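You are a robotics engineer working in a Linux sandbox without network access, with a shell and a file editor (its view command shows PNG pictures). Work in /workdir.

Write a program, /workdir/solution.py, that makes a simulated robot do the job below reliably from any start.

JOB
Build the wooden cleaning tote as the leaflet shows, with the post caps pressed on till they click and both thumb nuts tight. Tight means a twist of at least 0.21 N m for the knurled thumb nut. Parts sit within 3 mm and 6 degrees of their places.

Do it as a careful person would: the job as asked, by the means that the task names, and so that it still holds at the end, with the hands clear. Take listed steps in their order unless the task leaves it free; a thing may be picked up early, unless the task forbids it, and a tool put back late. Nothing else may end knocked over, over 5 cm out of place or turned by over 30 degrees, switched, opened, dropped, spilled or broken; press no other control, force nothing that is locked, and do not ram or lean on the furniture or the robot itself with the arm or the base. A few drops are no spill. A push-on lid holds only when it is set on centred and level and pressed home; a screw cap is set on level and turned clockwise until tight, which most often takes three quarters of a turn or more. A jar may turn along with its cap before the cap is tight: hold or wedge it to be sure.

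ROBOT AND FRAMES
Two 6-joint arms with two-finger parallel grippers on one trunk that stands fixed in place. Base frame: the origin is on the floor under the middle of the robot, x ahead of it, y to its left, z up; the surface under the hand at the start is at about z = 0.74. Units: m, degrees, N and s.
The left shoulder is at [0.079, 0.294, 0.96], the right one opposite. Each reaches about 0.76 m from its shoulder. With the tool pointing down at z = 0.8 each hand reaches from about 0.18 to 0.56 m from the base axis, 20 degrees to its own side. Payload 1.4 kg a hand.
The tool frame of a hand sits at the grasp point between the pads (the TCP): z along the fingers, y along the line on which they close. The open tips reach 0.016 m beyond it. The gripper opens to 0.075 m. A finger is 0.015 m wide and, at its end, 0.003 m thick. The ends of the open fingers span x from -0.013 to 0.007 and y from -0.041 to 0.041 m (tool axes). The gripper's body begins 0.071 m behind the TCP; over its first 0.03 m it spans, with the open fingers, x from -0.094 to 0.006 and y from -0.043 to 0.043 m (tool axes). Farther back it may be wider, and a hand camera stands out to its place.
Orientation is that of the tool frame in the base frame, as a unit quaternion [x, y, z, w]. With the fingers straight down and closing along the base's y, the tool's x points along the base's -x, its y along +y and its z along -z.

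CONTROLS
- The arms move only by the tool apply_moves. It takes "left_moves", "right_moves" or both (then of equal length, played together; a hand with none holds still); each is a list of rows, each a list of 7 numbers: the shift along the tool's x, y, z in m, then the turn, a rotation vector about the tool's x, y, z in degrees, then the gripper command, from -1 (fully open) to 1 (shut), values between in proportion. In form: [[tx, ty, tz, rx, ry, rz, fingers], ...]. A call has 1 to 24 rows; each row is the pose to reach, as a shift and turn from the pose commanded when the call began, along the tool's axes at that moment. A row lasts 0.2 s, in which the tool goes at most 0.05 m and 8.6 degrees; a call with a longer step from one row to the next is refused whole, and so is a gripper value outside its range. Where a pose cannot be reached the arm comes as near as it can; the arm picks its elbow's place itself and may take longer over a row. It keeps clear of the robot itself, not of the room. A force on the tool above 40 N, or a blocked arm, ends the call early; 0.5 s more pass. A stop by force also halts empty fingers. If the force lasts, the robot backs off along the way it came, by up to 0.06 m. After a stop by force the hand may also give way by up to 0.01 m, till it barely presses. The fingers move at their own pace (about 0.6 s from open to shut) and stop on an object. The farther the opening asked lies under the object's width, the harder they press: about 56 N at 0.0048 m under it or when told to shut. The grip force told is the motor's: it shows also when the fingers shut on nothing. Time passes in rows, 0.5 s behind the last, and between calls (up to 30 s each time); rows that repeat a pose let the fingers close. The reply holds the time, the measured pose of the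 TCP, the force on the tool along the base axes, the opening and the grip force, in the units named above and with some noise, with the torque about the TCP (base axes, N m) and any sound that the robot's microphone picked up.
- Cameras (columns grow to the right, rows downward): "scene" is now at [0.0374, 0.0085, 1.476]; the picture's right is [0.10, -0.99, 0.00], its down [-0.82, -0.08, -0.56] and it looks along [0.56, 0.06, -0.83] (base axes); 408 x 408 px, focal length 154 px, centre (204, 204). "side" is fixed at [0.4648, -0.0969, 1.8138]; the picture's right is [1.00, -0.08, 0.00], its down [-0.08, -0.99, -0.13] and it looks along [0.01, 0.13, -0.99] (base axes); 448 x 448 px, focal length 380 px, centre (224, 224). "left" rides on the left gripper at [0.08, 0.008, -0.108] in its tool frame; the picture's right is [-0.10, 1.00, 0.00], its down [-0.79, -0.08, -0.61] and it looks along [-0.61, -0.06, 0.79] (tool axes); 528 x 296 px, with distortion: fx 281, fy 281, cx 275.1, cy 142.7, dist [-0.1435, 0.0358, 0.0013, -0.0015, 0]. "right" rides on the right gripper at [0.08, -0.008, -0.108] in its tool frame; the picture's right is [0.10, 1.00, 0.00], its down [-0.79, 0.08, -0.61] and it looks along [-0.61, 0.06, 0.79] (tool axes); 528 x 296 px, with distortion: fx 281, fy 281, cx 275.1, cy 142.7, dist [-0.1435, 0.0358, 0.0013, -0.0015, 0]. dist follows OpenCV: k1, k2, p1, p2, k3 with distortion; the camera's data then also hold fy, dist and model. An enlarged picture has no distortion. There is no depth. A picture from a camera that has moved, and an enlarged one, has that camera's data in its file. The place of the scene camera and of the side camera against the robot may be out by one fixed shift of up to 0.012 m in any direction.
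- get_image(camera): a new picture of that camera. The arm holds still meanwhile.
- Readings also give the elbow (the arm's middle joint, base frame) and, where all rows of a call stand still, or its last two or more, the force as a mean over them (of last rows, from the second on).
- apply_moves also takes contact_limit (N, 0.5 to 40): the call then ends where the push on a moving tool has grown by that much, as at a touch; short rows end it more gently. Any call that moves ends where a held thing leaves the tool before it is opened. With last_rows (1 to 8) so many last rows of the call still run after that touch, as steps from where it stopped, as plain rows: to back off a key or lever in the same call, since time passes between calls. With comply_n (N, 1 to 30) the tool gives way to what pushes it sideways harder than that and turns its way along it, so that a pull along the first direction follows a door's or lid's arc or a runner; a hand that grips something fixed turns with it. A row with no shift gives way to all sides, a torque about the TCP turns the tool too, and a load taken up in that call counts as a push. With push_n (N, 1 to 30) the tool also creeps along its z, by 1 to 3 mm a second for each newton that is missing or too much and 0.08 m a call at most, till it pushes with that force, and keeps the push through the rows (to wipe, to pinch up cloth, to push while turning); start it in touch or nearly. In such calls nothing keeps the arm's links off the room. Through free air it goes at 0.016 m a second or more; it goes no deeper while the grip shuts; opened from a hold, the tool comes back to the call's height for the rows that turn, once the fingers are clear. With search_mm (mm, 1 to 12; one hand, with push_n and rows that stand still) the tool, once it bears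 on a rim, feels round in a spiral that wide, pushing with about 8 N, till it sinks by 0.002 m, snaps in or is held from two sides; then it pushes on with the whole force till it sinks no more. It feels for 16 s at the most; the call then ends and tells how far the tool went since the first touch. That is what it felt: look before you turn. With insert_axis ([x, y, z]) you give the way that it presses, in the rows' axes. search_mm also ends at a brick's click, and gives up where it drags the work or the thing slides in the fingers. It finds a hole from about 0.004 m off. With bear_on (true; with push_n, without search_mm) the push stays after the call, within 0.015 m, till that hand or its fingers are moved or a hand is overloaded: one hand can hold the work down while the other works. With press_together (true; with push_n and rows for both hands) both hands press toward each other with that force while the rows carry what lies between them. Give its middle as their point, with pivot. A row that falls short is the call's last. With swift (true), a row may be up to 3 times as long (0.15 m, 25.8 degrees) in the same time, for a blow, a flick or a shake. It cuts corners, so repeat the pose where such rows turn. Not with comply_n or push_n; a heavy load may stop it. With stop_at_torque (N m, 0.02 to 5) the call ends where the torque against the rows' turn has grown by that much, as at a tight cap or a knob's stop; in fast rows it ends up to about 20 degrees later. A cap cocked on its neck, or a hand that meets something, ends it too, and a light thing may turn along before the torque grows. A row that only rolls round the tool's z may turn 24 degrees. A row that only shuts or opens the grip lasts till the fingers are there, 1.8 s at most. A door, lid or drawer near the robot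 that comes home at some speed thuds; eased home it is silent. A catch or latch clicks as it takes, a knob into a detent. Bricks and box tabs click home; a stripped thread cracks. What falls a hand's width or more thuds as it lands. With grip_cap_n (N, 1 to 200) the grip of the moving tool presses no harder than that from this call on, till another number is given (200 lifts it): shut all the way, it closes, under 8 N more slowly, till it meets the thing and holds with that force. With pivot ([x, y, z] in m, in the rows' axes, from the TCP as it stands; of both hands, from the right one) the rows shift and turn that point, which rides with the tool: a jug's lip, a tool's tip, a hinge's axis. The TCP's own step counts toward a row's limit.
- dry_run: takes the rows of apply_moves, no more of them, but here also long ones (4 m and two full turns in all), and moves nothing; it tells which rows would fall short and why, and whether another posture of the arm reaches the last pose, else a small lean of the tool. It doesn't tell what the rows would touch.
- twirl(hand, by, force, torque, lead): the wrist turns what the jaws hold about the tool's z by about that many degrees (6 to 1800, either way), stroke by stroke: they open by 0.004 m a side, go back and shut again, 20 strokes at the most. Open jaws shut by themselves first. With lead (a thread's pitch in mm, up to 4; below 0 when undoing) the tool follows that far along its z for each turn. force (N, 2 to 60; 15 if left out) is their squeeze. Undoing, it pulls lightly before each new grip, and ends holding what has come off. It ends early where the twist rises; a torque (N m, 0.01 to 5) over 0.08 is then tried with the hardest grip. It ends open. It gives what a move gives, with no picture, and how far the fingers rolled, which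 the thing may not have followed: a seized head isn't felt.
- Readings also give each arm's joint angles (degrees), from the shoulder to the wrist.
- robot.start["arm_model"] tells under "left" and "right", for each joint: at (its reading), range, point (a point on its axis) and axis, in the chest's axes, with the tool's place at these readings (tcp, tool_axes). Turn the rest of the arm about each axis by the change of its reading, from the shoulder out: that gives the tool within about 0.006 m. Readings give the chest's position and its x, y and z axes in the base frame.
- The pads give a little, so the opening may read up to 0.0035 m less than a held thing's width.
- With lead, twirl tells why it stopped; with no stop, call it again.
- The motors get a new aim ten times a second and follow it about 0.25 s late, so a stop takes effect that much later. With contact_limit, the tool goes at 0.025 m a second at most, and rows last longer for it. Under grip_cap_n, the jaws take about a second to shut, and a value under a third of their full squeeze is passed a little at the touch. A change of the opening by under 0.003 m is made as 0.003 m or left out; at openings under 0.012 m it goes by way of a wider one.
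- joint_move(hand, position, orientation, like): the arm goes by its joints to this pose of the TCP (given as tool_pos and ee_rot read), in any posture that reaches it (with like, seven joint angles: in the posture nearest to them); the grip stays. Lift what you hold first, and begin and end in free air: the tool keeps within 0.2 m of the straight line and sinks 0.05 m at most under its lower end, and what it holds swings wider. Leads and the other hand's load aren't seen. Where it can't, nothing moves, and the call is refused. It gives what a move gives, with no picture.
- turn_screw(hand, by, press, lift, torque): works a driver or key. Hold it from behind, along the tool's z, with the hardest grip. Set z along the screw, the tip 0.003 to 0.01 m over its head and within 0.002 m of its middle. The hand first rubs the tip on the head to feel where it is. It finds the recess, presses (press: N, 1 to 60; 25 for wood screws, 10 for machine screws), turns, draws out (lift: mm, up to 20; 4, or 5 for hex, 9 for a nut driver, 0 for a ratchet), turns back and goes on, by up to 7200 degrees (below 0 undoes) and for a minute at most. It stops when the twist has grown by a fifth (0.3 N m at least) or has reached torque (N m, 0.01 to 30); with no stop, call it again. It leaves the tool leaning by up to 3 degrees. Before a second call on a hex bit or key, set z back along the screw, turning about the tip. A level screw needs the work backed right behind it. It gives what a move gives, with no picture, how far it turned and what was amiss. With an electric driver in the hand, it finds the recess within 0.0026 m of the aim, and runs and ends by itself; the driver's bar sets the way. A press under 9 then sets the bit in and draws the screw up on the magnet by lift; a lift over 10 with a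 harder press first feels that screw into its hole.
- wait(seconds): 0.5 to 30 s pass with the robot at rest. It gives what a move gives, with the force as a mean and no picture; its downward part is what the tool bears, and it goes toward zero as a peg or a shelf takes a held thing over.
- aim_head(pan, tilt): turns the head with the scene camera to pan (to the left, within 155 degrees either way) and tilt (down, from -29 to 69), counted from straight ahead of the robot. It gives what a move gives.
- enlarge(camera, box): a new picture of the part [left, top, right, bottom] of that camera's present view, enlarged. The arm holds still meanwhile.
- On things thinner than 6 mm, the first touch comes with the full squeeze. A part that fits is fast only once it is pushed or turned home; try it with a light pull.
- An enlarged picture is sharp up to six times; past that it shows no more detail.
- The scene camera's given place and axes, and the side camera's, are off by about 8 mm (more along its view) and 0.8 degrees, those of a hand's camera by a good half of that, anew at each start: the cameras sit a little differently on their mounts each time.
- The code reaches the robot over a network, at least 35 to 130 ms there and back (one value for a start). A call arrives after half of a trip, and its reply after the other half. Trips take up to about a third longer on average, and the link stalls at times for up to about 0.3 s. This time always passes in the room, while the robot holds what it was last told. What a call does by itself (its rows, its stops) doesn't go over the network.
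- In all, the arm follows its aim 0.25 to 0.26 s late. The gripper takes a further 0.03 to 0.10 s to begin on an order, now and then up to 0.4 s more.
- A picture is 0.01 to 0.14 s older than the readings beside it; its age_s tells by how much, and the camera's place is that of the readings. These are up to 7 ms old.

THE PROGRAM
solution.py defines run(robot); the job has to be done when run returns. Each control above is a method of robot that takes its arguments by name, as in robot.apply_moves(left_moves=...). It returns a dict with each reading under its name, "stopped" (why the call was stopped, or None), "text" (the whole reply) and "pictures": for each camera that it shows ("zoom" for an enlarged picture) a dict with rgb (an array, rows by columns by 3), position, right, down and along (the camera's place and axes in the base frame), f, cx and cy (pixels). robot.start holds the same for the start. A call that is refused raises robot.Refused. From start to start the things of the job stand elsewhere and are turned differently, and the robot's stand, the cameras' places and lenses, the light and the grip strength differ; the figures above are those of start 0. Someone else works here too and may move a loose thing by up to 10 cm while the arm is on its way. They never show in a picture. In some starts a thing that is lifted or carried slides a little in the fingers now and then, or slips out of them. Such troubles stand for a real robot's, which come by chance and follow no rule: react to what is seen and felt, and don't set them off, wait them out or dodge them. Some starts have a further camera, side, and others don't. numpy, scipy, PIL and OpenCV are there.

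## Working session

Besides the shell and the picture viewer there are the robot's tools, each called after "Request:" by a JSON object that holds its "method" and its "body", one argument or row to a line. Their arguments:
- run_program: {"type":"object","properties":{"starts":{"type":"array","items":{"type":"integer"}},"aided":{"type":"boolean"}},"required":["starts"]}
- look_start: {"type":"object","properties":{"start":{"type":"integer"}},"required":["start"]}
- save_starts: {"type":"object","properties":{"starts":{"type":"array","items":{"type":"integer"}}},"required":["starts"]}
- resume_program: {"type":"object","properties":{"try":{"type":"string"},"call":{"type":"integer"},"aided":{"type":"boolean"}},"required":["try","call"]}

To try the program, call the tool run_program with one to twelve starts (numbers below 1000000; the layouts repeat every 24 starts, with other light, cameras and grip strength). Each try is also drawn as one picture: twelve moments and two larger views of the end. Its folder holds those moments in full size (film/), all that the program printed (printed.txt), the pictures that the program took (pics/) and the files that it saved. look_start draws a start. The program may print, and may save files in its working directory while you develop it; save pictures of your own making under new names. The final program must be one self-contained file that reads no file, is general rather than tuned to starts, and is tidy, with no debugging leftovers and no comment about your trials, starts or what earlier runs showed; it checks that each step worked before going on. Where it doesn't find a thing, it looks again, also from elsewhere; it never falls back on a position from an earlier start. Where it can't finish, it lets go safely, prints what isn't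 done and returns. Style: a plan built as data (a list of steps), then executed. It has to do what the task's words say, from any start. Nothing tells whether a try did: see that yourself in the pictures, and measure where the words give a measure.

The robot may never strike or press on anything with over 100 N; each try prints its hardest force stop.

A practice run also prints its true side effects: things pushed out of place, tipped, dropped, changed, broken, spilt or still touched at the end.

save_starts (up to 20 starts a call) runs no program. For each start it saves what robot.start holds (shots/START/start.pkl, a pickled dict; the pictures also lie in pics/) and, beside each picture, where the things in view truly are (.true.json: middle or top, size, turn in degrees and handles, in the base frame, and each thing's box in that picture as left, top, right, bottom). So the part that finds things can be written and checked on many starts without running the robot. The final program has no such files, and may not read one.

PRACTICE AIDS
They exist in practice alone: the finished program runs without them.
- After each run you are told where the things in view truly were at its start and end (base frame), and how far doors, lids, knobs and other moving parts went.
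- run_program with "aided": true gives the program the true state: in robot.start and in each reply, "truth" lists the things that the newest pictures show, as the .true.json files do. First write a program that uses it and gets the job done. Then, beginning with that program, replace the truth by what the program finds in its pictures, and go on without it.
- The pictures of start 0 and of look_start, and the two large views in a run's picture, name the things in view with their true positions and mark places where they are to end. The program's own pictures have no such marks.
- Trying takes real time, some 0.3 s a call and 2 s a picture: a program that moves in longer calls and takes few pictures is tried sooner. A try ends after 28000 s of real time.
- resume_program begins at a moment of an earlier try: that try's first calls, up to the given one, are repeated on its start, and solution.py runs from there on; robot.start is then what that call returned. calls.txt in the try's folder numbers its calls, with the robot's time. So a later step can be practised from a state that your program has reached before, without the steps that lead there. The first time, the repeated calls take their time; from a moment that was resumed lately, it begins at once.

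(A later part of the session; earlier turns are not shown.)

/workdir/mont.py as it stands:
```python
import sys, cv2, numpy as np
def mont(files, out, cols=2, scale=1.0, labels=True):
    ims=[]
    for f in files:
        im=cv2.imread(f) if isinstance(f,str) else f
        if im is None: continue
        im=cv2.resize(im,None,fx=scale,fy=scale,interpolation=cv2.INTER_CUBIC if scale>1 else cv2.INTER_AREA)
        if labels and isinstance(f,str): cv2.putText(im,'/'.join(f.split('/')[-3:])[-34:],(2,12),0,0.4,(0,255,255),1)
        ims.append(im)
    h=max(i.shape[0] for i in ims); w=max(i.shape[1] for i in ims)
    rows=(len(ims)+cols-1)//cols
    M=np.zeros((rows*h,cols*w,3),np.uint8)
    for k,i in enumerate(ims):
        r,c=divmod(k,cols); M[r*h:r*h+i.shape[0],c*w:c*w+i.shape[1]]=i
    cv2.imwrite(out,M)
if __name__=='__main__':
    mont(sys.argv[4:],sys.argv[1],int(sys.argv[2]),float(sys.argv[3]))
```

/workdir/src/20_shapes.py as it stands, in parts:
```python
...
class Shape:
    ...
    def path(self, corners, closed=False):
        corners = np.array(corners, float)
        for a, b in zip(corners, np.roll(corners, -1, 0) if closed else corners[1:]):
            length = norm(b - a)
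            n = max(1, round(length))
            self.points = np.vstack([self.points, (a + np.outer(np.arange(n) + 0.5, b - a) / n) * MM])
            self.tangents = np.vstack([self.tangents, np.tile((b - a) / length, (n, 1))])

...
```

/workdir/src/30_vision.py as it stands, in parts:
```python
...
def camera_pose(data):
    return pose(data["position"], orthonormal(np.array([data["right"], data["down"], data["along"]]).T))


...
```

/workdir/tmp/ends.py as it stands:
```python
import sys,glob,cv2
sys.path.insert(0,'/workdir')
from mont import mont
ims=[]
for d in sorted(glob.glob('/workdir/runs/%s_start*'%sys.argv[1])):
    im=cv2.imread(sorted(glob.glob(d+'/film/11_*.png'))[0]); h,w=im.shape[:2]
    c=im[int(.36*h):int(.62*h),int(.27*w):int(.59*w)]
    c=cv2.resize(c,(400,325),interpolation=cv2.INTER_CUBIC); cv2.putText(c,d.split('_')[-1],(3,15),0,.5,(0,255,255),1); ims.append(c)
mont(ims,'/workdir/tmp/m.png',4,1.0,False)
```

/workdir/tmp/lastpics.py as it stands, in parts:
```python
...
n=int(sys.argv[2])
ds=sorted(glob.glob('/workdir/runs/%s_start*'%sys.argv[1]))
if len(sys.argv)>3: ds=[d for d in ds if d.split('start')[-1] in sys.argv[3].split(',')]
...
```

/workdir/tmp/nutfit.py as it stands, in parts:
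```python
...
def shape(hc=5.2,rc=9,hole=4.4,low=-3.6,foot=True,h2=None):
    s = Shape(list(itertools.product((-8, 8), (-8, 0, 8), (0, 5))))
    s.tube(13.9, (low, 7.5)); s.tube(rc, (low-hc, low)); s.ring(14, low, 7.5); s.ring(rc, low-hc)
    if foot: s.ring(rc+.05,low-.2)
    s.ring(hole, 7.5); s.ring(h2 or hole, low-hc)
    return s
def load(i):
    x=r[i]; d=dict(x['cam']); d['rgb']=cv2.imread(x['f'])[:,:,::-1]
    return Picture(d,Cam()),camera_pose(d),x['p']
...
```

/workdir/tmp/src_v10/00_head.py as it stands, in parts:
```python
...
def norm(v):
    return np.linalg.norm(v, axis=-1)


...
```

View /workdir/tmp/m.png

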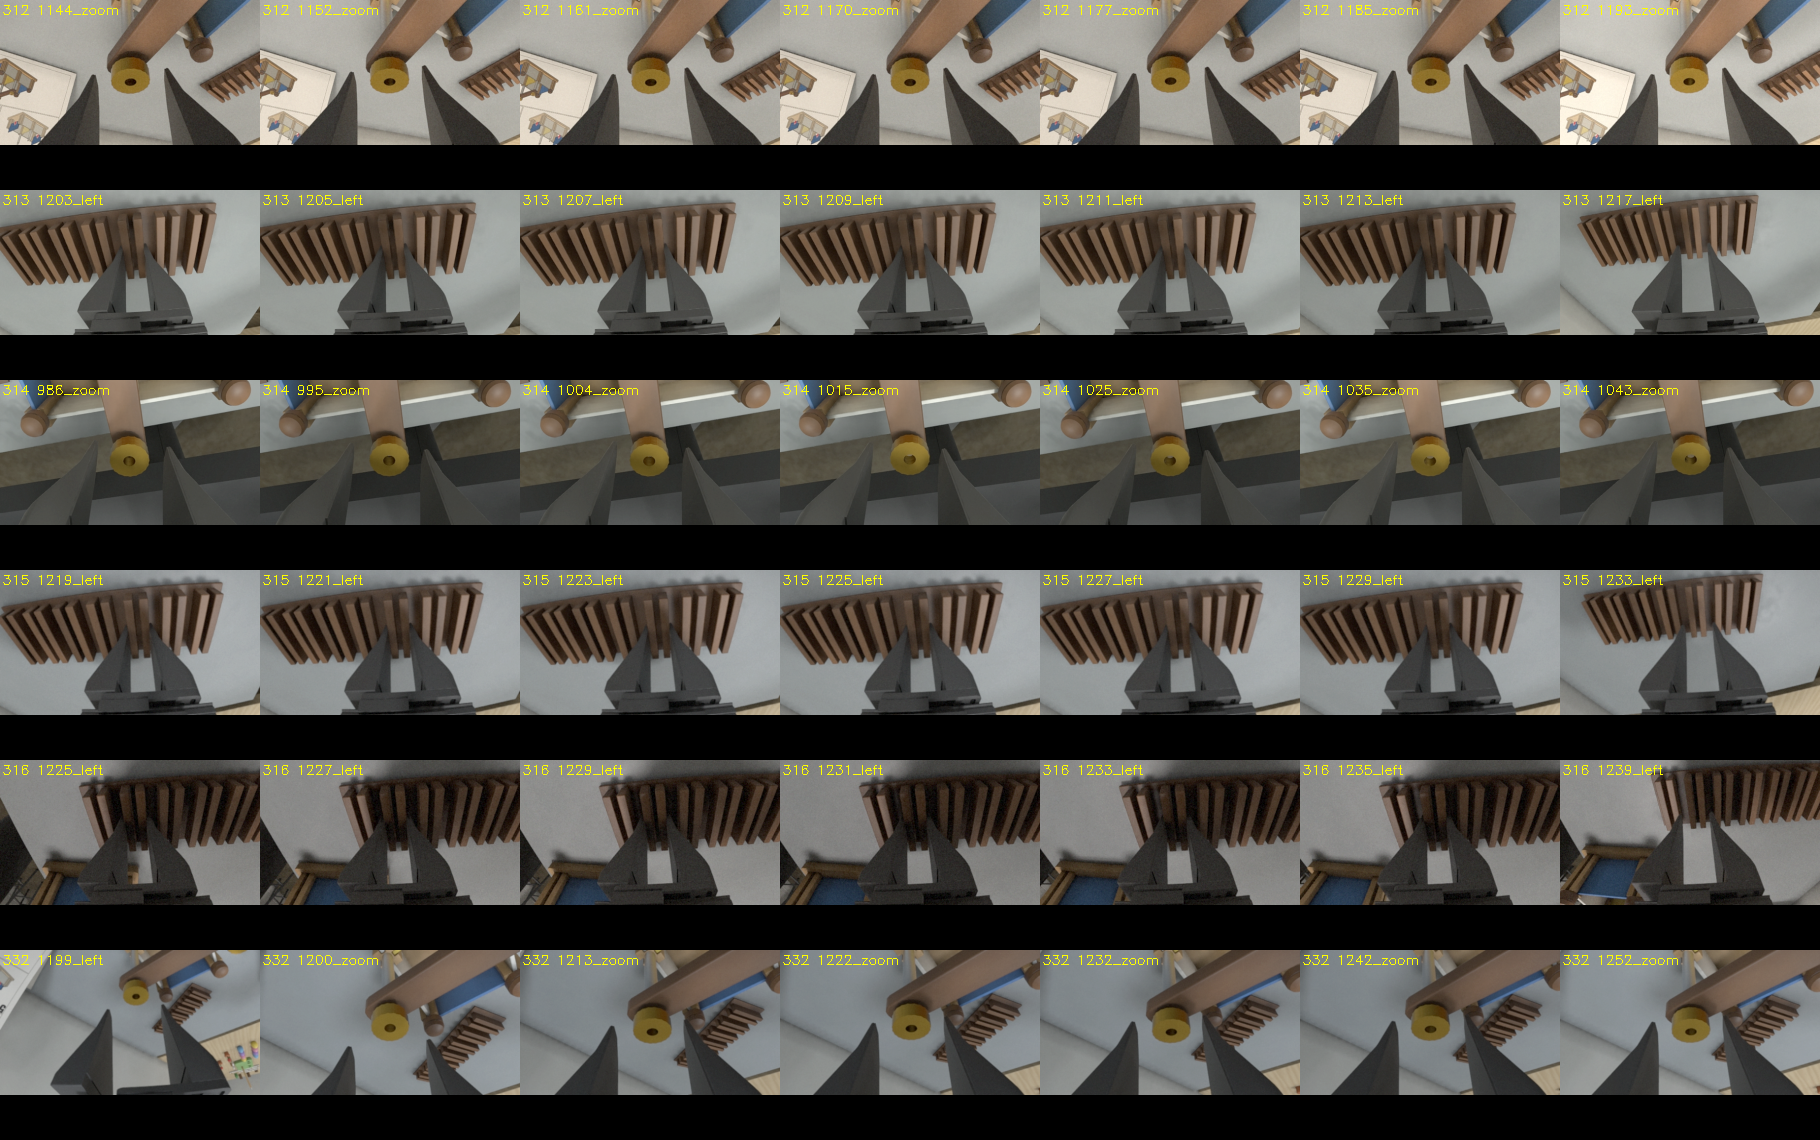

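```bash
cd /workdir && cat > tmp/nutpics.py <<'E'
import cv2,sys,os,json,glob,numpy as np
sys.path.insert(0,'/workdir')
from mont import mont
ims=[]
for d in sorted(glob.glob('/workdir/runs/%s_start*'%sys.argv[1])):
    P=d+'/pics/'
    fs=sorted([f for f in os.listdir(P) if f.endswith('zoom.png')],key=lambda f:int(f.split('_')[0]))
    groups=[]
    for f in fs[::-1][:120]:
        j=json.load(open(P+f[:-3]+'json')); p=np.array(j['position']); a=np.array(j['along'])
        if p[2]>1.3 or p[2]<1.0: continue
        im=cv2.imread(P+f); h,w=im.shape[:2]
        hsv=cv2.cvtColor(im,cv2.COLOR_BGR2HSV)
        m=((hsv[...,0]>17)&(hsv[...,0]<33)&(hsv[...,1]>150)).astype(np.uint8)
        m[:int(.25*h)]=0; m[int(.8*h):]=0; m[:,:int(.35*w)]=0; m[:,int(.65*w):]=0
        if m.sum()<.008*h*w: continue
        ys,xs=np.nonzero(m); cx,cy=int(xs.mean()),int(ys.mean())
        ray=a+np.array(j['right'])*(cx-j['cx'])/j['f']+np.array(j['down'])*(cy-j['cy'])/j['f']
        q=p+ray*(0.935-p[2])/ray[2]
        if any(np.linalg.norm(q-g[0])<.05 for g in groups): continue
        r=int(.17*w); c=cv2.getRectSubPix(im,(2*r,2*r),(cx,cy-r//4)); c=cv2.resize(c,(250,250),interpolation=cv2.INTER_AREA)
        c=(255*(c/255.)**.7).astype(np.uint8)
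        cv2.putText(c,d.split('start')[-1]+' '+f[:-9],(2,14),0,.5,(0,255,255),1)
        groups.append((q,c))
        if len(groups)==2: break
    ims+= [g[1] for g in groups[::-1]]+[np.zeros((250,250,3),np.uint8)]*(2-len(groups))
mont(ims,'/workdir/tmp/m.png',6,1.0,False)
E
python3 tmp/nutpics.py 039
```

```text
(no output)
```

View /workdir/tmp/m.png

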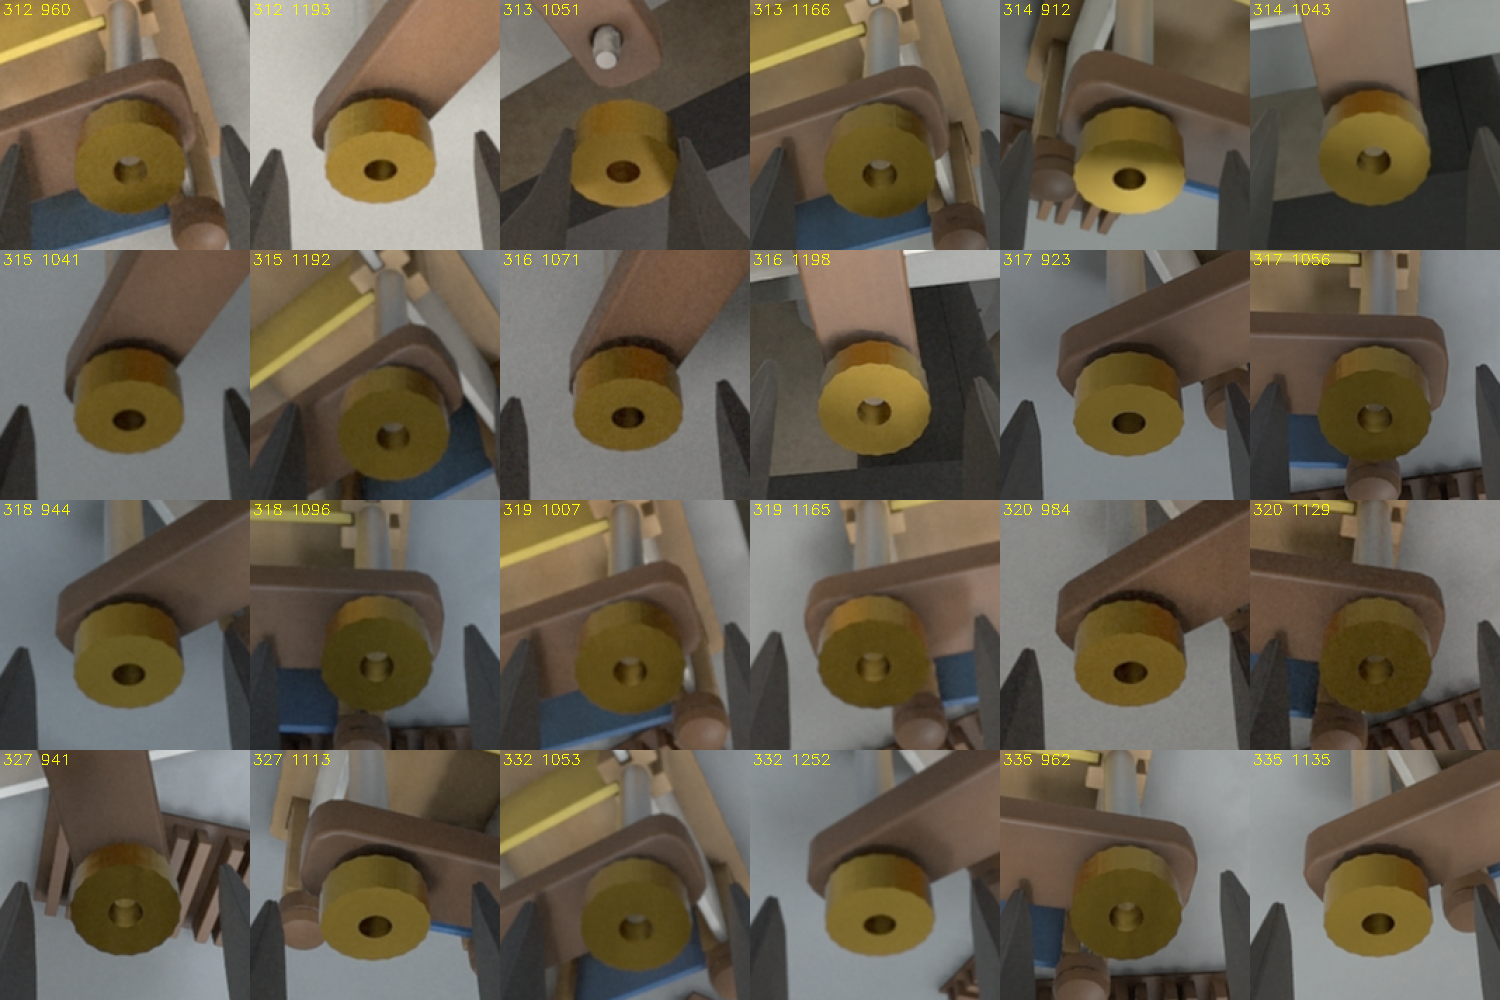

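Request:
{"method": "run_program", "body": {
  "starts": [321,322,323,324,325,326,328,329,330,331,333,334]
}}

```text
start 321: the program ran to its end; ended at 1561 s after 984 calls; force stops 0; side effects: none; picture: runs/040_start321/film.png
truly, at the start (base frame, m): tote base middle [0.396, 0.187, 0.834], turned 3.0 degrees; grooved post middle [0.212, -0.213, 0.78], turned 172.0 degrees; grooved post middle [0.184, 0.056, 0.78], turned 6.0 degrees; grooved post middle [0.242, -0.026, 0.78], turned -144.0 degrees; grooved post middle [0.438, 0.071, 0.78], turned 2.0 degrees; tote panel middle [0.188, 0.426, 0.783], turned -89.0 degrees; tote panel middle [0.256, 0.426, 0.783], turned -89.0 degrees; tote panel middle [0.29, 0.427, 0.783], turned -89.0 degrees; tote panel middle [0.392, 0.428, 0.783], turned -89.0 degrees; tote panel middle [0.222, 0.426, 0.783], turned -89.0 degrees; tote panel middle [0.358, 0.428, 0.783], turned -89.0 degrees; tote panel middle [0.324, 0.427, 0.783], turned -89.0 degrees; handle bar middle [0.244, 0.314, 0.747], turned 88.0 degrees; post cap middle [0.359, 0.016, 0.751], turned 119.0 degrees; post cap middle [0.363, -0.096, 0.751], turned -28.0 degrees; post cap middle [0.366, -0.203, 0.751], turned -124.0 degrees
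truly, at the end (base frame, m): tote base middle [0.395, 0.187, 0.834], turned 3.0 degrees; grooved post middle [0.282, 0.236, 0.79], turned -87.0 degrees; grooved post middle [0.288, 0.127, 0.79], turned -87.0 degrees; grooved post middle [0.501, 0.248, 0.79], turned -87.0 degrees; grooved post middle [0.507, 0.138, 0.79], turned -87.0 degrees; tote panel middle [0.343, 0.13, 0.792], turned -177.0 degrees; tote panel middle [0.337, 0.239, 0.792], turned -177.0 degrees; tote panel middle [0.452, 0.135, 0.792], turned -177.0 degrees; tote panel middle [0.447, 0.245, 0.792], turned -177.0 degrees; tote panel middle [0.285, 0.182, 0.792], turned 93.0 degrees; tote panel middle [0.504, 0.193, 0.792], turned -87.0 degrees; tote panel middle [0.395, 0.188, 0.792], turned 93.0 degrees; handle bar middle [0.394, 0.187, 0.912], turned -177.0 degrees; post cap middle [0.502, 0.248, 0.841], turned -133.0 degrees; post cap middle [0.507, 0.138, 0.841], turned -54.0 degrees; post cap middle [0.288, 0.127, 0.841], turned -30.0 degrees
put in the corner post 3: the post is not as it was seen before
The thumb nut 1 bears 0.46 N m.
The thumb nut 2 bears 0.52 N m.
The tote is built.

start 322: the program ran to its end; ended at 1772 s after 1185 calls; force stops 0; side effects: none; picture: runs/040_start322/film.png
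truly, at the start (base frame, m): tote base middle [0.51, 0.13, 0.834], turned -90.0 degrees; grooved post middle [0.67, 0.092, 0.78], turned -129.0 degrees; grooved post middle [0.346, 0.119, 0.78], turned -39.0 degrees; grooved post middle [0.3, -0.107, 0.78], turned -21.0 degrees; grooved post middle [0.645, 0.199, 0.78], turned 5.0 degrees; tote panel middle [0.46, 0.418, 0.783], turned -117.0 degrees; tote panel middle [0.52, 0.386, 0.783], turned -117.0 degrees; tote panel middle [0.551, 0.371, 0.783], turned -117.0 degrees; tote panel middle [0.641, 0.324, 0.783], turned -117.0 degrees; tote panel middle [0.49, 0.402, 0.783], turned -117.0 degrees; tote panel middle [0.611, 0.339, 0.783], turned -117.0 degrees; tote panel middle [0.581, 0.355, 0.783], turned -117.0 degrees; handle bar middle [0.339, 0.24, 0.747], turned -18.0 degrees; post cap middle [0.501, -0.232, 0.751], turned 113.0 degrees; post cap middle [0.388, -0.126, 0.751], turned 178.0 degrees; post cap middle [0.502, -0.373, 0.751], turned -38.0 degrees
truly, at the end (base frame, m): tote base middle [0.41, 0.122, 0.834], turned -119.0 degrees; grooved post middle [0.416, 0.245, 0.79], turned 151.0 degrees; grooved post middle [0.405, -0.001, 0.79], turned 61.0 degrees; grooved post middle [0.308, 0.053, 0.79], turned 152.0 degrees; grooved post middle [0.512, 0.191, 0.79], turned -31.0 degrees; tote panel middle [0.389, 0.197, 0.792], turned -120.0 degrees; tote panel middle [0.336, 0.101, 0.792], turned 61.0 degrees; tote panel middle [0.431, 0.048, 0.792], turned 61.0 degrees; tote panel middle [0.485, 0.143, 0.792], turned -119.0 degrees; tote panel middle [0.357, 0.026, 0.792], turned 151.0 degrees; tote panel middle [0.464, 0.219, 0.792], turned 151.0 degrees; tote panel middle [0.411, 0.122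, 0.792], turned 151.0 degrees; handle bar middle [0.411, 0.122, 0.912], turned -119.0 degrees; post cap middle [0.512, 0.191, 0.841], turned -36.0 degrees; post cap middle [0.404, -0.001, 0.841], turned 163.0 degrees; post cap middle [0.416, 0.245, 0.841], turned -6.0 degrees
put in the white side panel 2: the panel stands otherwise than was thought
The thumb nut 1 bears 0.44 N m.
The thumb nut 2 bears 0.43 N m.
The tote is built.

start 323: the program ran to its end; ended at 1800 s after 1170 calls; force stops 0; side effects: none; picture: runs/040_start323/film.png
truly, at the start (base frame, m): tote base middle [0.468, 0.039, 0.834], turned 170.0 degrees; grooved post middle [0.196, -0.378, 0.752], turned 178.0 degrees; grooved post middle [0.201, -0.342, 0.78], turned -117.0 degrees; grooved post middle [0.269, 0.033, 0.78], turned 69.0 degrees; grooved post middle [0.471, -0.252, 0.78], turned 172.0 degrees; tote panel middle [0.33, 0.284, 0.783], turned -105.0 degrees; tote panel middle [0.395, 0.267, 0.783], turned -105.0 degrees; tote panel middle [0.428, 0.258, 0.783], turned -105.0 degrees; tote panel middle [0.527, 0.232, 0.783], turned -105.0 degrees; tote panel middle [0.362, 0.275, 0.783], turned -105.0 degrees; tote panel middle [0.494, 0.241, 0.783], turned -105.0 degrees; tote panel middle [0.461, 0.249, 0.783], turned -105.0 degrees; handle bar middle [0.218, -0.08, 0.747], turned 63.0 degrees; post cap middle [0.463, -0.2, 0.751], turned 115.0 degrees; post cap middle [0.217, -0.162, 0.751], turned -163.0 degrees; post cap middle [0.438, -0.389, 0.751], turned -97.0 degrees
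truly, at the end (base frame, m): tote base middle [0.375, 0.039, 0.834], turned -102.0 degrees; grooved post middle [0.405, -0.081, 0.79], turned 168.0 degrees; grooved post middle [0.298, -0.057, 0.79], turned -102.0 degrees; grooved post middle [0.346, 0.158, 0.79], turned 77.0 degrees; grooved post middle [0.453, 0.134, 0.79], turned -11.0 degrees; tote panel middle [0.334, 0.104, 0.792], turned -103.0 degrees; tote panel middle [0.441, 0.081, 0.792], turned -103.0 degrees; tote panel middle [0.416, -0.027, 0.792], turned -102.0 degrees; tote panel middle [0.31, -0.004, 0.792], turned 78.0 degrees; tote panel middle [0.399, 0.146, 0.792], turned -12.0 degrees; tote panel middle [0.351, -0.069, 0.792], turned -12.0 degrees; tote panel middle [0.375, 0.038, 0.792], turned 167.0 degrees; handle bar middle [0.376, 0.038, 0.912], turned 77.0 degrees; post cap middle [0.405, -0.081, 0.841], turned -93.0 degrees; post cap middle [0.453, 0.134, 0.841], turned 171.0 degrees; post cap middle [0.298, -0.057, 0.841], turned -79.0 degrees
The thumb nut 1 bears 0.45 N m.
The thumb nut 2 bears 0.43 N m.
The tote is built.

start 324: the program ran to its end; ended at 1724 s after 1064 calls; force stops 0; side effects: none; picture: runs/040_start324/film.png
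truly, at the start (base frame, m): tote base middle [0.64, 0.066, 0.834], turned -178.0 degrees; grooved post middle [0.421, 0.057, 0.78], turned -137.0 degrees; grooved post middle [0.371, -0.123, 0.78], turned 112.0 degrees; grooved post middle [0.447, -0.238, 0.78], turned 111.0 degrees; grooved post middle [0.288, -0.123, 0.78], turned 74.0 degrees; tote panel middle [0.364, 0.32, 0.783], turned -84.0 degrees; tote panel middle [0.432, 0.327, 0.783], turned -84.0 degrees; tote panel middle [0.466, 0.33, 0.783], turned -84.0 degrees; tote panel middle [0.567, 0.34, 0.783], turned -84.0 degrees; tote panel middle [0.398, 0.324, 0.783], turned -84.0 degrees; tote panel middle [0.533, 0.337, 0.783], turned -84.0 degrees; tote panel middle [0.5, 0.334, 0.783], turned -84.0 degrees; handle bar middle [0.407, 0.154, 0.747], turned 99.0 degrees; post cap middle [0.451, -0.055, 0.751], turned -151.0 degrees; post cap middle [0.533, -0.203, 0.751], turned -92.0 degrees; post cap middle [0.287, -0.284, 0.751], turned -13.0 degrees
truly, at the end (base frame, m): tote base middle [0.402, 0.176, 0.834], turned -178.0 degrees; grooved post middle [0.51, 0.234, 0.79], turned -89.0 degrees; grooved post middle [0.513, 0.124, 0.79], turned 93.0 degrees; grooved post middle [0.294, 0.118, 0.79], turned -88.0 degrees; grooved post middle [0.291, 0.229, 0.79], turned 1.0 degrees; tote panel middle [0.458, 0.123, 0.792], turned 1.0 degrees; tote panel middle [0.345, 0.23, 0.792], turned 1.0 degrees; tote panel middle [0.348, 0.12, 0.792], turned 2.0 degrees; tote panel middle [0.455, 0.233, 0.792], turned -178.0 degrees; tote panel middle [0.511, 0.179, 0.792], turned 92.0 degrees; tote panel middle [0.292, 0.174, 0.792], turned -88.0 degrees; tote panel middle [0.402, 0.176, 0.792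], turned 92.0 degrees; handle bar middle [0.401, 0.176, 0.912], turned 2.0 degrees; post cap middle [0.51, 0.234, 0.841], turned 166.0 degrees; post cap middle [0.294, 0.118, 0.841], turned -31.0 degrees; post cap middle [0.513, 0.124, 0.841], turned 168.0 degrees
The thumb nut 1 bears 0.52 N m.
The thumb nut 2 bears 0.44 N m.
The tote is built.

start 325: the program ran to its end; ended at 1688 s after 1059 calls; force stops 0; side effects: none; picture: runs/040_start325/film.png
truly, at the start (base frame, m): tote base middle [0.324, 0.115, 0.834], turned -92.0 degrees; grooved post middle [0.295, -0.147, 0.78], turned 55.0 degrees; grooved post middle [0.341, -0.268, 0.78], turned 140.0 degrees; grooved post middle [0.207, -0.225, 0.78], turned -89.0 degrees; grooved post middle [0.414, -0.36, 0.78], turned -147.0 degrees; tote panel middle [0.28, 0.428, 0.783], turned -93.0 degrees; tote panel middle [0.348, 0.425, 0.783], turned -93.0 degrees; tote panel middle [0.382, 0.423, 0.783], turned -93.0 degrees; tote panel middle [0.484, 0.418, 0.783], turned -93.0 degrees; tote panel middle [0.314, 0.427, 0.783], turned -93.0 degrees; tote panel middle [0.45, 0.42, 0.783], turned -93.0 degrees; tote panel middle [0.416, 0.422, 0.783], turned -93.0 degrees; handle bar middle [0.238, 0.324, 0.747], turned 94.0 degrees; post cap middle [0.195, -0.042, 0.751], turned 46.0 degrees; post cap middle [0.353, -0.077, 0.751], turned -117.0 degrees; post cap middle [0.295, -0.09, 0.751], turned -148.0 degrees
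truly, at the end (base frame, m): tote base middle [0.413, 0.196, 0.834], turned -121.0 degrees; grooved post middle [0.423, 0.318, 0.79], turned -31.0 degrees; grooved post middle [0.517, 0.261, 0.79], turned 148.0 degrees; grooved post middle [0.403, 0.073, 0.79], turned -123.0 degrees; grooved post middle [0.309, 0.13, 0.79], turned -31.0 degrees; tote panel middle [0.432, 0.121, 0.792], turned 59.0 degrees; tote panel middle [0.395, 0.271, 0.792], turned -122.0 degrees; tote panel middle [0.489, 0.214, 0.792], turned -121.0 degrees; tote panel middle [0.338, 0.178, 0.792], turned 58.0 degrees; tote panel middle [0.356, 0.102, 0.792], turned 149.0 degrees; tote panel middle [0.471, 0.29, 0.792], turned 149.0 degrees; tote panel middle [0.412, 0.196, 0.792], turned 148.0 degrees; handle bar middle [0.412, 0.197, 0.912], turned 59.0 degrees; post cap middle [0.403, 0.074, 0.841], turned -44.0 degrees; post cap middle [0.423, 0.319, 0.841], turned -132.0 degrees; post cap middle [0.517, 0.262, 0.841], turned 138.0 degrees
The thumb nut 1 bears 0.43 N m.
The thumb nut 2 bears 0.47 N m.
The tote is built.

start 326: the program ran to its end; ended at 1681 s after 1103 calls; force stops 0; side effects: none; picture: runs/040_start326/film.png
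truly, at the start (base frame, m): tote base middle [0.485, 0.099, 0.834], turned -93.0 degrees; grooved post middle [0.418, -0.233, 0.78], turned -162.0 degrees; grooved post middle [0.408, -0.083, 0.78], turned 146.0 degrees; grooved post middle [0.419, -0.144, 0.78], turned -102.0 degrees; grooved post middle [0.493, -0.23, 0.78], turned -80.0 degrees; tote panel middle [0.388, 0.337, 0.783], turned -75.0 degrees; tote panel middle [0.454, 0.355, 0.783], turned -75.0 degrees; tote panel middle [0.487, 0.363, 0.783], turned -75.0 degrees; tote panel middle [0.585, 0.39, 0.783], turned -75.0 degrees; tote panel middle [0.421, 0.346, 0.783], turned -75.0 degrees; tote panel middle [0.552, 0.381, 0.783], turned -75.0 degrees; tote panel middle [0.52, 0.372, 0.783], turned -75.0 degrees; handle bar middle [0.289, 0.025, 0.747], turned 140.0 degrees; post cap middle [0.545, -0.127, 0.751], turned -96.0 degrees; post cap middle [0.486, -0.071, 0.751], turned 68.0 degrees; post cap middle [0.257, -0.093, 0.751], turned 4.0 degrees
truly, at the end (base frame, m): tote base middle [0.356, 0.101, 0.834], turned -93.0 degrees; grooved post middle [0.295, -0.006, 0.79], turned 177.0 degrees; grooved post middle [0.306, 0.213, 0.79], turned 87.0 degrees; grooved post middle [0.416, 0.208, 0.79], turned 87.0 degrees; grooved post middle [0.405, -0.012, 0.79], turned -93.0 degrees; tote panel middle [0.298, 0.048, 0.792], turned -93.0 degrees; tote panel middle [0.413, 0.153, 0.792], turned 87.0 degrees; tote panel middle [0.304, 0.158, 0.792], turned 87.0 degrees; tote panel middle [0.408, 0.044, 0.792], turned 87.0 degrees; tote panel middle [0.361, 0.211, 0.792], turned -3.0 degrees; tote panel middle [0.351, -0.009, 0.792], turned -3.0 degrees; tote panel middle [0.355, 0.101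, 0.792], turned 177.0 degrees; handle bar middle [0.355, 0.101, 0.912], turned 87.0 degrees; post cap middle [0.405, -0.012, 0.841], turned -113.0 degrees; post cap middle [0.416, 0.208, 0.841], turned 7.0 degrees; post cap middle [0.306, 0.214, 0.841], turned 17.0 degrees
The thumb nut 1 bears 0.50 N m.
The thumb nut 2 bears 0.45 N m.
The tote is built.

start 328: the program ran to its end; ended at 1944 s after 1214 calls; force stops 0; side effects: none; picture: runs/040_start328/film.png
truly, at the start (base frame, m): tote base middle [0.499, 0.042, 0.834], turned -92.0 degrees; grooved post middle [0.317, -0.246, 0.78], turned 115.0 degrees; grooved post middle [0.645, 0.118, 0.78], turned 12.0 degrees; grooved post middle [0.37, -0.226, 0.78], turned -76.0 degrees; grooved post middle [0.432, -0.271, 0.78], turned -100.0 degrees; tote panel middle [0.448, 0.286, 0.783], turned -98.0 degrees; tote panel middle [0.515, 0.276, 0.783], turned -98.0 degrees; tote panel middle [0.549, 0.271, 0.783], turned -98.0 degrees; tote panel middle [0.65, 0.257, 0.783], turned -98.0 degrees; tote panel middle [0.482, 0.281, 0.783], turned -98.0 degrees; tote panel middle [0.616, 0.262, 0.783], turned -98.0 degrees; tote panel middle [0.583, 0.266, 0.783], turned -98.0 degrees; handle bar middle [0.317, 0.184, 0.747], turned 4.0 degrees; post cap middle [0.46, -0.345, 0.751], turned 85.0 degrees; post cap middle [0.526, -0.251, 0.751], turned -170.0 degrees; post cap middle [0.561, -0.324, 0.751], turned -47.0 degrees
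truly, at the end (base frame, m): tote base middle [0.36, 0.057, 0.834], turned -93.0 degrees; grooved post middle [0.298, -0.05, 0.79], turned 176.0 degrees; grooved post middle [0.311, 0.17, 0.79], turned 87.0 degrees; grooved post middle [0.408, -0.057, 0.79], turned -3.0 degrees; grooved post middle [0.421, 0.163, 0.79], turned -5.0 degrees; tote panel middle [0.308, 0.115, 0.792], turned 87.0 degrees; tote panel middle [0.302, 0.005, 0.792], turned 86.0 degrees; tote panel middle [0.418, 0.108, 0.792], turned 86.0 degrees; tote panel middle [0.411, -0.002, 0.792], turned 87.0 degrees; tote panel middle [0.352, -0.053, 0.792], turned 176.0 degrees; tote panel middle [0.366, 0.167, 0.792], turned -4.0 degrees; tote panel middle [0.359, 0.056, 0.792], turned 177.0 degrees; handle bar middle [0.359, 0.057, 0.912], turned 86.0 degrees; post cap middle [0.421, 0.163, 0.841], turned 128.0 degrees; post cap middle [0.298, -0.05, 0.841], turned 111.0 degrees; post cap middle [0.311, 0.17, 0.841], turned -58.0 degrees
put in the corner post 1: the post does not go in
press on the post cap 4: something has been moved
The thumb nut 1 bears 0.43 N m.
The thumb nut 2 bears 0.46 N m.
The tote is built.

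start 329: the program ran to its end; ended at 1871 s after 1158 calls; force stops 0; side effects: none; picture: runs/040_start329/film.png
truly, at the start (base frame, m): tote base middle [0.472, 0.1, 0.834], turned 87.0 degrees; grooved post middle [0.631, 0.08, 0.78], turned -101.0 degrees; grooved post middle [0.439, -0.283, 0.78], turned -54.0 degrees; grooved post middle [0.478, -0.11, 0.78], turned -6.0 degrees; grooved post middle [0.354, -0.408, 0.78], turned 105.0 degrees; tote panel middle [0.37, 0.3, 0.783], turned -73.0 degrees; tote panel middle [0.435, 0.32, 0.783], turned -73.0 degrees; tote panel middle [0.468, 0.33, 0.783], turned -73.0 degrees; tote panel middle [0.565, 0.36, 0.783], turned -73.0 degrees; tote panel middle [0.403, 0.31, 0.783], turned -73.0 degrees; tote panel middle [0.533, 0.35, 0.783], turned -73.0 degrees; tote panel middle [0.5, 0.34, 0.783], turned -73.0 degrees; handle bar middle [0.312, 0.071, 0.747], turned 42.0 degrees; post cap middle [0.353, -0.314, 0.751], turned 160.0 degrees; post cap middle [0.449, -0.182, 0.751], turned -17.0 degrees; post cap middle [0.378, -0.139, 0.751], turned 120.0 degrees
truly, at the end (base frame, m): tote base middle [0.336, 0.066, 0.834], turned 88.0 degrees; grooved post middle [0.284, 0.177, 0.79], turned -2.0 degrees; grooved post middle [0.387, -0.045, 0.79], turned -1.0 degrees; grooved post middle [0.394, 0.174, 0.79], turned 178.0 degrees; grooved post middle [0.278, -0.043, 0.79], turned -92.0 degrees; tote panel middle [0.282, 0.122, 0.792], turned -91.0 degrees; tote panel middle [0.389, 0.009, 0.792], turned -92.0 degrees; tote panel middle [0.392, 0.119, 0.792], turned 89.0 degrees; tote panel middle [0.279, 0.012, 0.792], turned 88.0 degrees; tote panel middle [0.338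, 0.175, 0.792], turned -2.0 degrees; tote panel middle [0.333, -0.044, 0.792], turned -1.0 degrees; tote panel middle [0.336, 0.066, 0.792], turned -2.0 degrees; handle bar middle [0.336, 0.066, 0.912], turned 89.0 degrees; post cap middle [0.394, 0.174, 0.841], turned 97.0 degrees; post cap middle [0.278, -0.043, 0.841], turned -5.0 degrees; post cap middle [0.387, -0.046, 0.841], turned 86.0 degrees
set the base within reach: the bar stands otherwise than was thought
set the base within reach: the bar stands otherwise than was thought
put in the corner post 1: the post stands otherwise than was thought
put in the corner post 2: the post stands otherwise than was thought
put in the corner post 3: the post stands otherwise than was thought
press on the post cap 4: the cap stands otherwise than was thought
The thumb nut 1 bears 0.46 N m.
The thumb nut 2 bears 0.48 N m.
The tote is built.

start 330: the program ran to its end; ended at 1722 s after 1137 calls; force stops 0; side effects: none; picture: runs/040_start330/film.png
truly, at the start (base frame, m): tote base middle [0.518, 0.178, 0.834], turned -94.0 degrees; grooved post middle [0.552, -0.239, 0.78], turned 16.0 degrees; grooved post middle [0.348, -0.054, 0.78], turned 134.0 degrees; grooved post middle [0.551, -0.33, 0.78], turned -112.0 degrees; grooved post middle [0.451, -0.076, 0.78], turned -144.0 degrees; tote panel middle [0.429, 0.406, 0.783], turned -90.0 degrees; tote panel middle [0.497, 0.407, 0.783], turned -90.0 degrees; tote panel middle [0.531, 0.407, 0.783], turned -90.0 degrees; tote panel middle [0.633, 0.408, 0.783], turned -90.0 degrees; tote panel middle [0.463, 0.406, 0.783], turned -90.0 degrees; tote panel middle [0.599, 0.407, 0.783], turned -90.0 degrees; tote panel middle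 [0.565, 0.407, 0.783], turned -90.0 degrees; handle bar middle [0.339, 0.266, 0.747], turned 25.0 degrees; post cap middle [0.599, -0.172, 0.751], turned 10.0 degrees; post cap middle [0.311, -0.214, 0.751], turned 176.0 degrees; post cap middle [0.509, -0.06, 0.751], turned -50.0 degrees
truly, at the end (base frame, m): tote base middle [0.374, 0.161, 0.834], turned -95.0 degrees; grooved post middle [0.31, 0.056, 0.79], turned 86.0 degrees; grooved post middle [0.329, 0.275, 0.79], turned -5.0 degrees; grooved post middle [0.42, 0.047, 0.79], turned -94.0 degrees; grooved post middle [0.437, 0.266, 0.79], turned -94.0 degrees; tote panel middle [0.424, 0.101, 0.792], turned 85.0 degrees; tote panel middle [0.314, 0.11, 0.792], turned 85.0 degrees; tote panel middle [0.324, 0.22, 0.792], turned -95.0 degrees; tote panel middle [0.433, 0.211, 0.792], turned 85.0 degrees; tote panel middle [0.383, 0.27, 0.792], turned 175.0 degrees; tote panel middle [0.364, 0.051, 0.792], turned 175.0 degrees; tote panel middle [0.374, 0.161, 0.792], turned 175.0 degrees; handle bar middle [0.373, 0.161, 0.912], turned 85.0 degrees; post cap middle [0.311, 0.056, 0.841], turned -101.0 degrees; post cap middle [0.328, 0.275, 0.841], turned -131.0 degrees; post cap middle [0.438, 0.266, 0.841], turned -100.0 degrees
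The thumb nut 1 bears 0.47 N m.
The thumb nut 2 bears 0.48 N m.
The tote is built.

start 331: the program ran to its end; ended at 1820 s after 1176 calls; force stops 0; side effects: none; picture: runs/040_start331/film.png
truly, at the start (base frame, m): tote base middle [0.663, 0.061, 0.834], turned -177.0 degrees; grooved post middle [0.5, -0.272, 0.78], turned -10.0 degrees; grooved post middle [0.353, -0.127, 0.78], turned 73.0 degrees; grooved post middle [0.485, -0.224, 0.78], turned 163.0 degrees; grooved post middle [0.401, -0.386, 0.78], turned 75.0 degrees; tote panel middle [0.406, 0.273, 0.783], turned -79.0 degrees; tote panel middle [0.472, 0.286, 0.783], turned -79.0 degrees; tote panel middle [0.506, 0.293, 0.783], turned -79.0 degrees; tote panel middle [0.606, 0.313, 0.783], turned -79.0 degrees; tote panel middle [0.439, 0.279, 0.783], turned -79.0 degrees; tote panel middle [0.572, 0.306, 0.783], turned -79.0 degrees; tote panel middle [0.539, 0.299, 0.783], turned -79.0 degrees; handle bar middle [0.411, 0.082, 0.747], turned -170.0 degrees; post cap middle [0.333, -0.398, 0.751], turned 117.0 degrees; post cap middle [0.446, -0.501, 0.751], turned 134.0 degrees; post cap middle [0.367, -0.058, 0.751], turned 21.0 degrees
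truly, at the end (base frame, m): tote base middle [0.373, 0.055, 0.834], turned 90.0 degrees; grooved post middle [0.428, 0.165, 0.79], turned 90.0 degrees; grooved post middle [0.428, -0.055, 0.79], turned -178.0 degrees; grooved post middle [0.318, -0.056, 0.79], turned -180.0 degrees; grooved post middle [0.318, 0.164, 0.79], turned 91.0 degrees; tote panel middle [0.318, 0.109, 0.792], turned -90.0 degrees; tote panel middle [0.428, 0.11, 0.792], turned -90.0 degrees; tote panel middle [0.428, 0.001, 0.792], turned -90.0 degrees; tote panel middle [0.319, 0.0, 0.792], turned 90.0 degrees; tote panel middle [0.373, -0.056, 0.792], turned 0.0 degrees; tote panel middle [0.373, 0.164, 0.792], turned 0.0 degrees; tote panel middle [0.373, 0.055, 0.792], turned 0.0 degrees; handle bar middle [0.373, 0.055, 0.912], turned -90.0 degrees; post cap middle [0.319, -0.055, 0.841], turned 88.0 degrees; post cap middle [0.318, 0.165, 0.841], turned -133.0 degrees; post cap middle [0.429, -0.055, 0.841], turned 130.0 degrees
The thumb nut 1 bears 0.43 N m.
The thumb nut 2 bears 0.44 N m.
The tote is built.

start 333: the program ran to its end; ended at 1863 s after 1196 calls; force stops 0; side effects: none; picture: runs/040_start333/film.png
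truly, at the start (base frame, m): tote base middle [0.514, 0.082, 0.834], turned 102.0 degrees; grooved post middle [0.443, -0.296, 0.78], turned -63.0 degrees; grooved post middle [0.708, 0.07, 0.78], turned -134.0 degrees; grooved post middle [0.573, -0.271, 0.78], turned 76.0 degrees; grooved post middle [0.55, -0.418, 0.78], turned 161.0 degrees; tote panel middle [0.394, 0.336, 0.783], turned -79.0 degrees; tote panel middle [0.461, 0.349, 0.783], turned -79.0 degrees; tote panel middle [0.494, 0.356, 0.783], turned -79.0 degrees; tote panel middle [0.594, 0.376, 0.783], turned -79.0 degrees; tote panel middle [0.427, 0.342, 0.783], turned -79.0 degrees; tote panel middle [0.561, 0.369, 0.783], turned -79.0 degrees; tote panel middle [0.527, 0.362, 0.783], turned -79.0 degrees; handle bar middle [0.364, 0.045, 0.747], turned 166.0 degrees; post cap middle [0.463, -0.212, 0.751], turned 146.0 degrees; post cap middle [0.618, -0.44, 0.751], turned 60.0 degrees; post cap middle [0.562, -0.124, 0.751], turned -111.0 degrees
truly, at the end (base frame, m): tote base middle [0.371, 0.102, 0.834], turned 87.0 degrees; grooved post middle [0.421, -0.01, 0.79], turned -1.0 degrees; grooved post middle [0.323, 0.215, 0.79], turned -93.0 degrees; grooved post middle [0.432, 0.209, 0.79], turned 88.0 degrees; grooved post middle [0.311, -0.005, 0.79], turned 177.0 degrees; tote panel middle [0.43, 0.154, 0.792], turned 87.0 degrees; tote panel middle [0.423, 0.045, 0.792], turned -93.0 degrees; tote panel middle [0.32, 0.16, 0.792], turned 87.0 degrees; tote panel middle [0.314, 0.051, 0.792], turned 87.0 degrees; tote panel middle [0.366, -0.008, 0.792], turned -3.0 degrees; tote panel middle [0.378, 0.212, 0.792], turned -3.0 degrees; tote panel middle [0.371, 0.102, 0.792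], turned 177.0 degrees; handle bar middle [0.371, 0.103, 0.912], turned -93.0 degrees; post cap middle [0.311, -0.005, 0.841], turned 158.0 degrees; post cap middle [0.322, 0.215, 0.841], turned -36.0 degrees; post cap middle [0.432, 0.209, 0.841], turned -38.0 degrees
press on the post cap 4: something has been moved
The thumb nut 1 bears 0.44 N m.
The thumb nut 2 bears 0.43 N m.
The tote is built.

start 334: the program ran to its end; ended at 1921 s after 1232 calls; force stops 0; side effects: none; picture: runs/040_start334/film.png
truly, at the start (base frame, m): tote base middle [0.482, 0.034, 0.834], turned -83.0 degrees; grooved post middle [0.24, 0.074, 0.78], turned -13.0 degrees; grooved post middle [0.372, -0.259, 0.78], turned 165.0 degrees; grooved post middle [0.265, -0.056, 0.78], turned 94.0 degrees; grooved post middle [0.281, -0.234, 0.78], turned -52.0 degrees; tote panel middle [0.445, 0.326, 0.783], turned -111.0 degrees; tote panel middle [0.509, 0.302, 0.783], turned -111.0 degrees; tote panel middle [0.541, 0.29, 0.783], turned -111.0 degrees; tote panel middle [0.636, 0.255, 0.783], turned -111.0 degrees; tote panel middle [0.477, 0.314, 0.783], turned -111.0 degrees; tote panel middle [0.604, 0.267, 0.783], turned -111.0 degrees; tote panel middle [0.573, 0.279, 0.783], turned -111.0 degrees; handle bar middle [0.341, 0.089, 0.747], turned 176.0 degrees; post cap middle [0.323, -0.358, 0.751], turned 176.0 degrees; post cap middle [0.456, -0.331, 0.751], turned -144.0 degrees; post cap middle [0.277, -0.157, 0.751], turned 3.0 degrees
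truly, at the end (base frame, m): tote base middle [0.384, 0.099, 0.834], turned -112.0 degrees; grooved post middle [0.292, 0.017, 0.79], turned -112.0 degrees; grooved post middle [0.374, 0.221, 0.79], turned -112.0 degrees; grooved post middle [0.394, -0.024, 0.79], turned 158.0 degrees; grooved post middle [0.476, 0.181, 0.79], turned -22.0 degrees; tote panel middle [0.313, 0.069, 0.792], turned 68.0 degrees; tote panel middle [0.414, 0.027, 0.792], turned 68.0 degrees; tote panel middle [0.455, 0.129, 0.792], turned -112.0 degrees; tote panel middle [0.354, 0.17, 0.792], turned 68.0 degrees; tote panel middle [0.425, 0.201, 0.792], turned 158.0 degrees; tote panel middle [0.343, -0.004, 0.792], turned 158.0 degrees; tote panel middle [0.384, 0.099, 0.792], turned 158.0 degrees; handle bar middle [0.385, 0.098, 0.912], turned -112.0 degrees; post cap middle [0.476, 0.181, 0.841], turned -130.0 degrees; post cap middle [0.374, 0.221, 0.841], turned -1.0 degrees; post cap middle [0.394, -0.024, 0.841], turned 40.0 degrees
put in the white side panel 1: something holds the hand back
put in the white side panel 1: something holds the hand back
The thumb nut 1 bears 0.46 N m.
The thumb nut 2 bears 0.47 N m.
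The tote is built.
```

```bash
cd /workdir && python3 tmp/ends.py 040 && cp tmp/m.png tmp/ends040.png && sed -i 's/groups=\[\]/groups=[]; seen=0/' tmp/nutpics.py && python3 tmp/nutpics.py 040 && cp tmp/m.png tmp/nuts040.png
```

```text
(no output)
```

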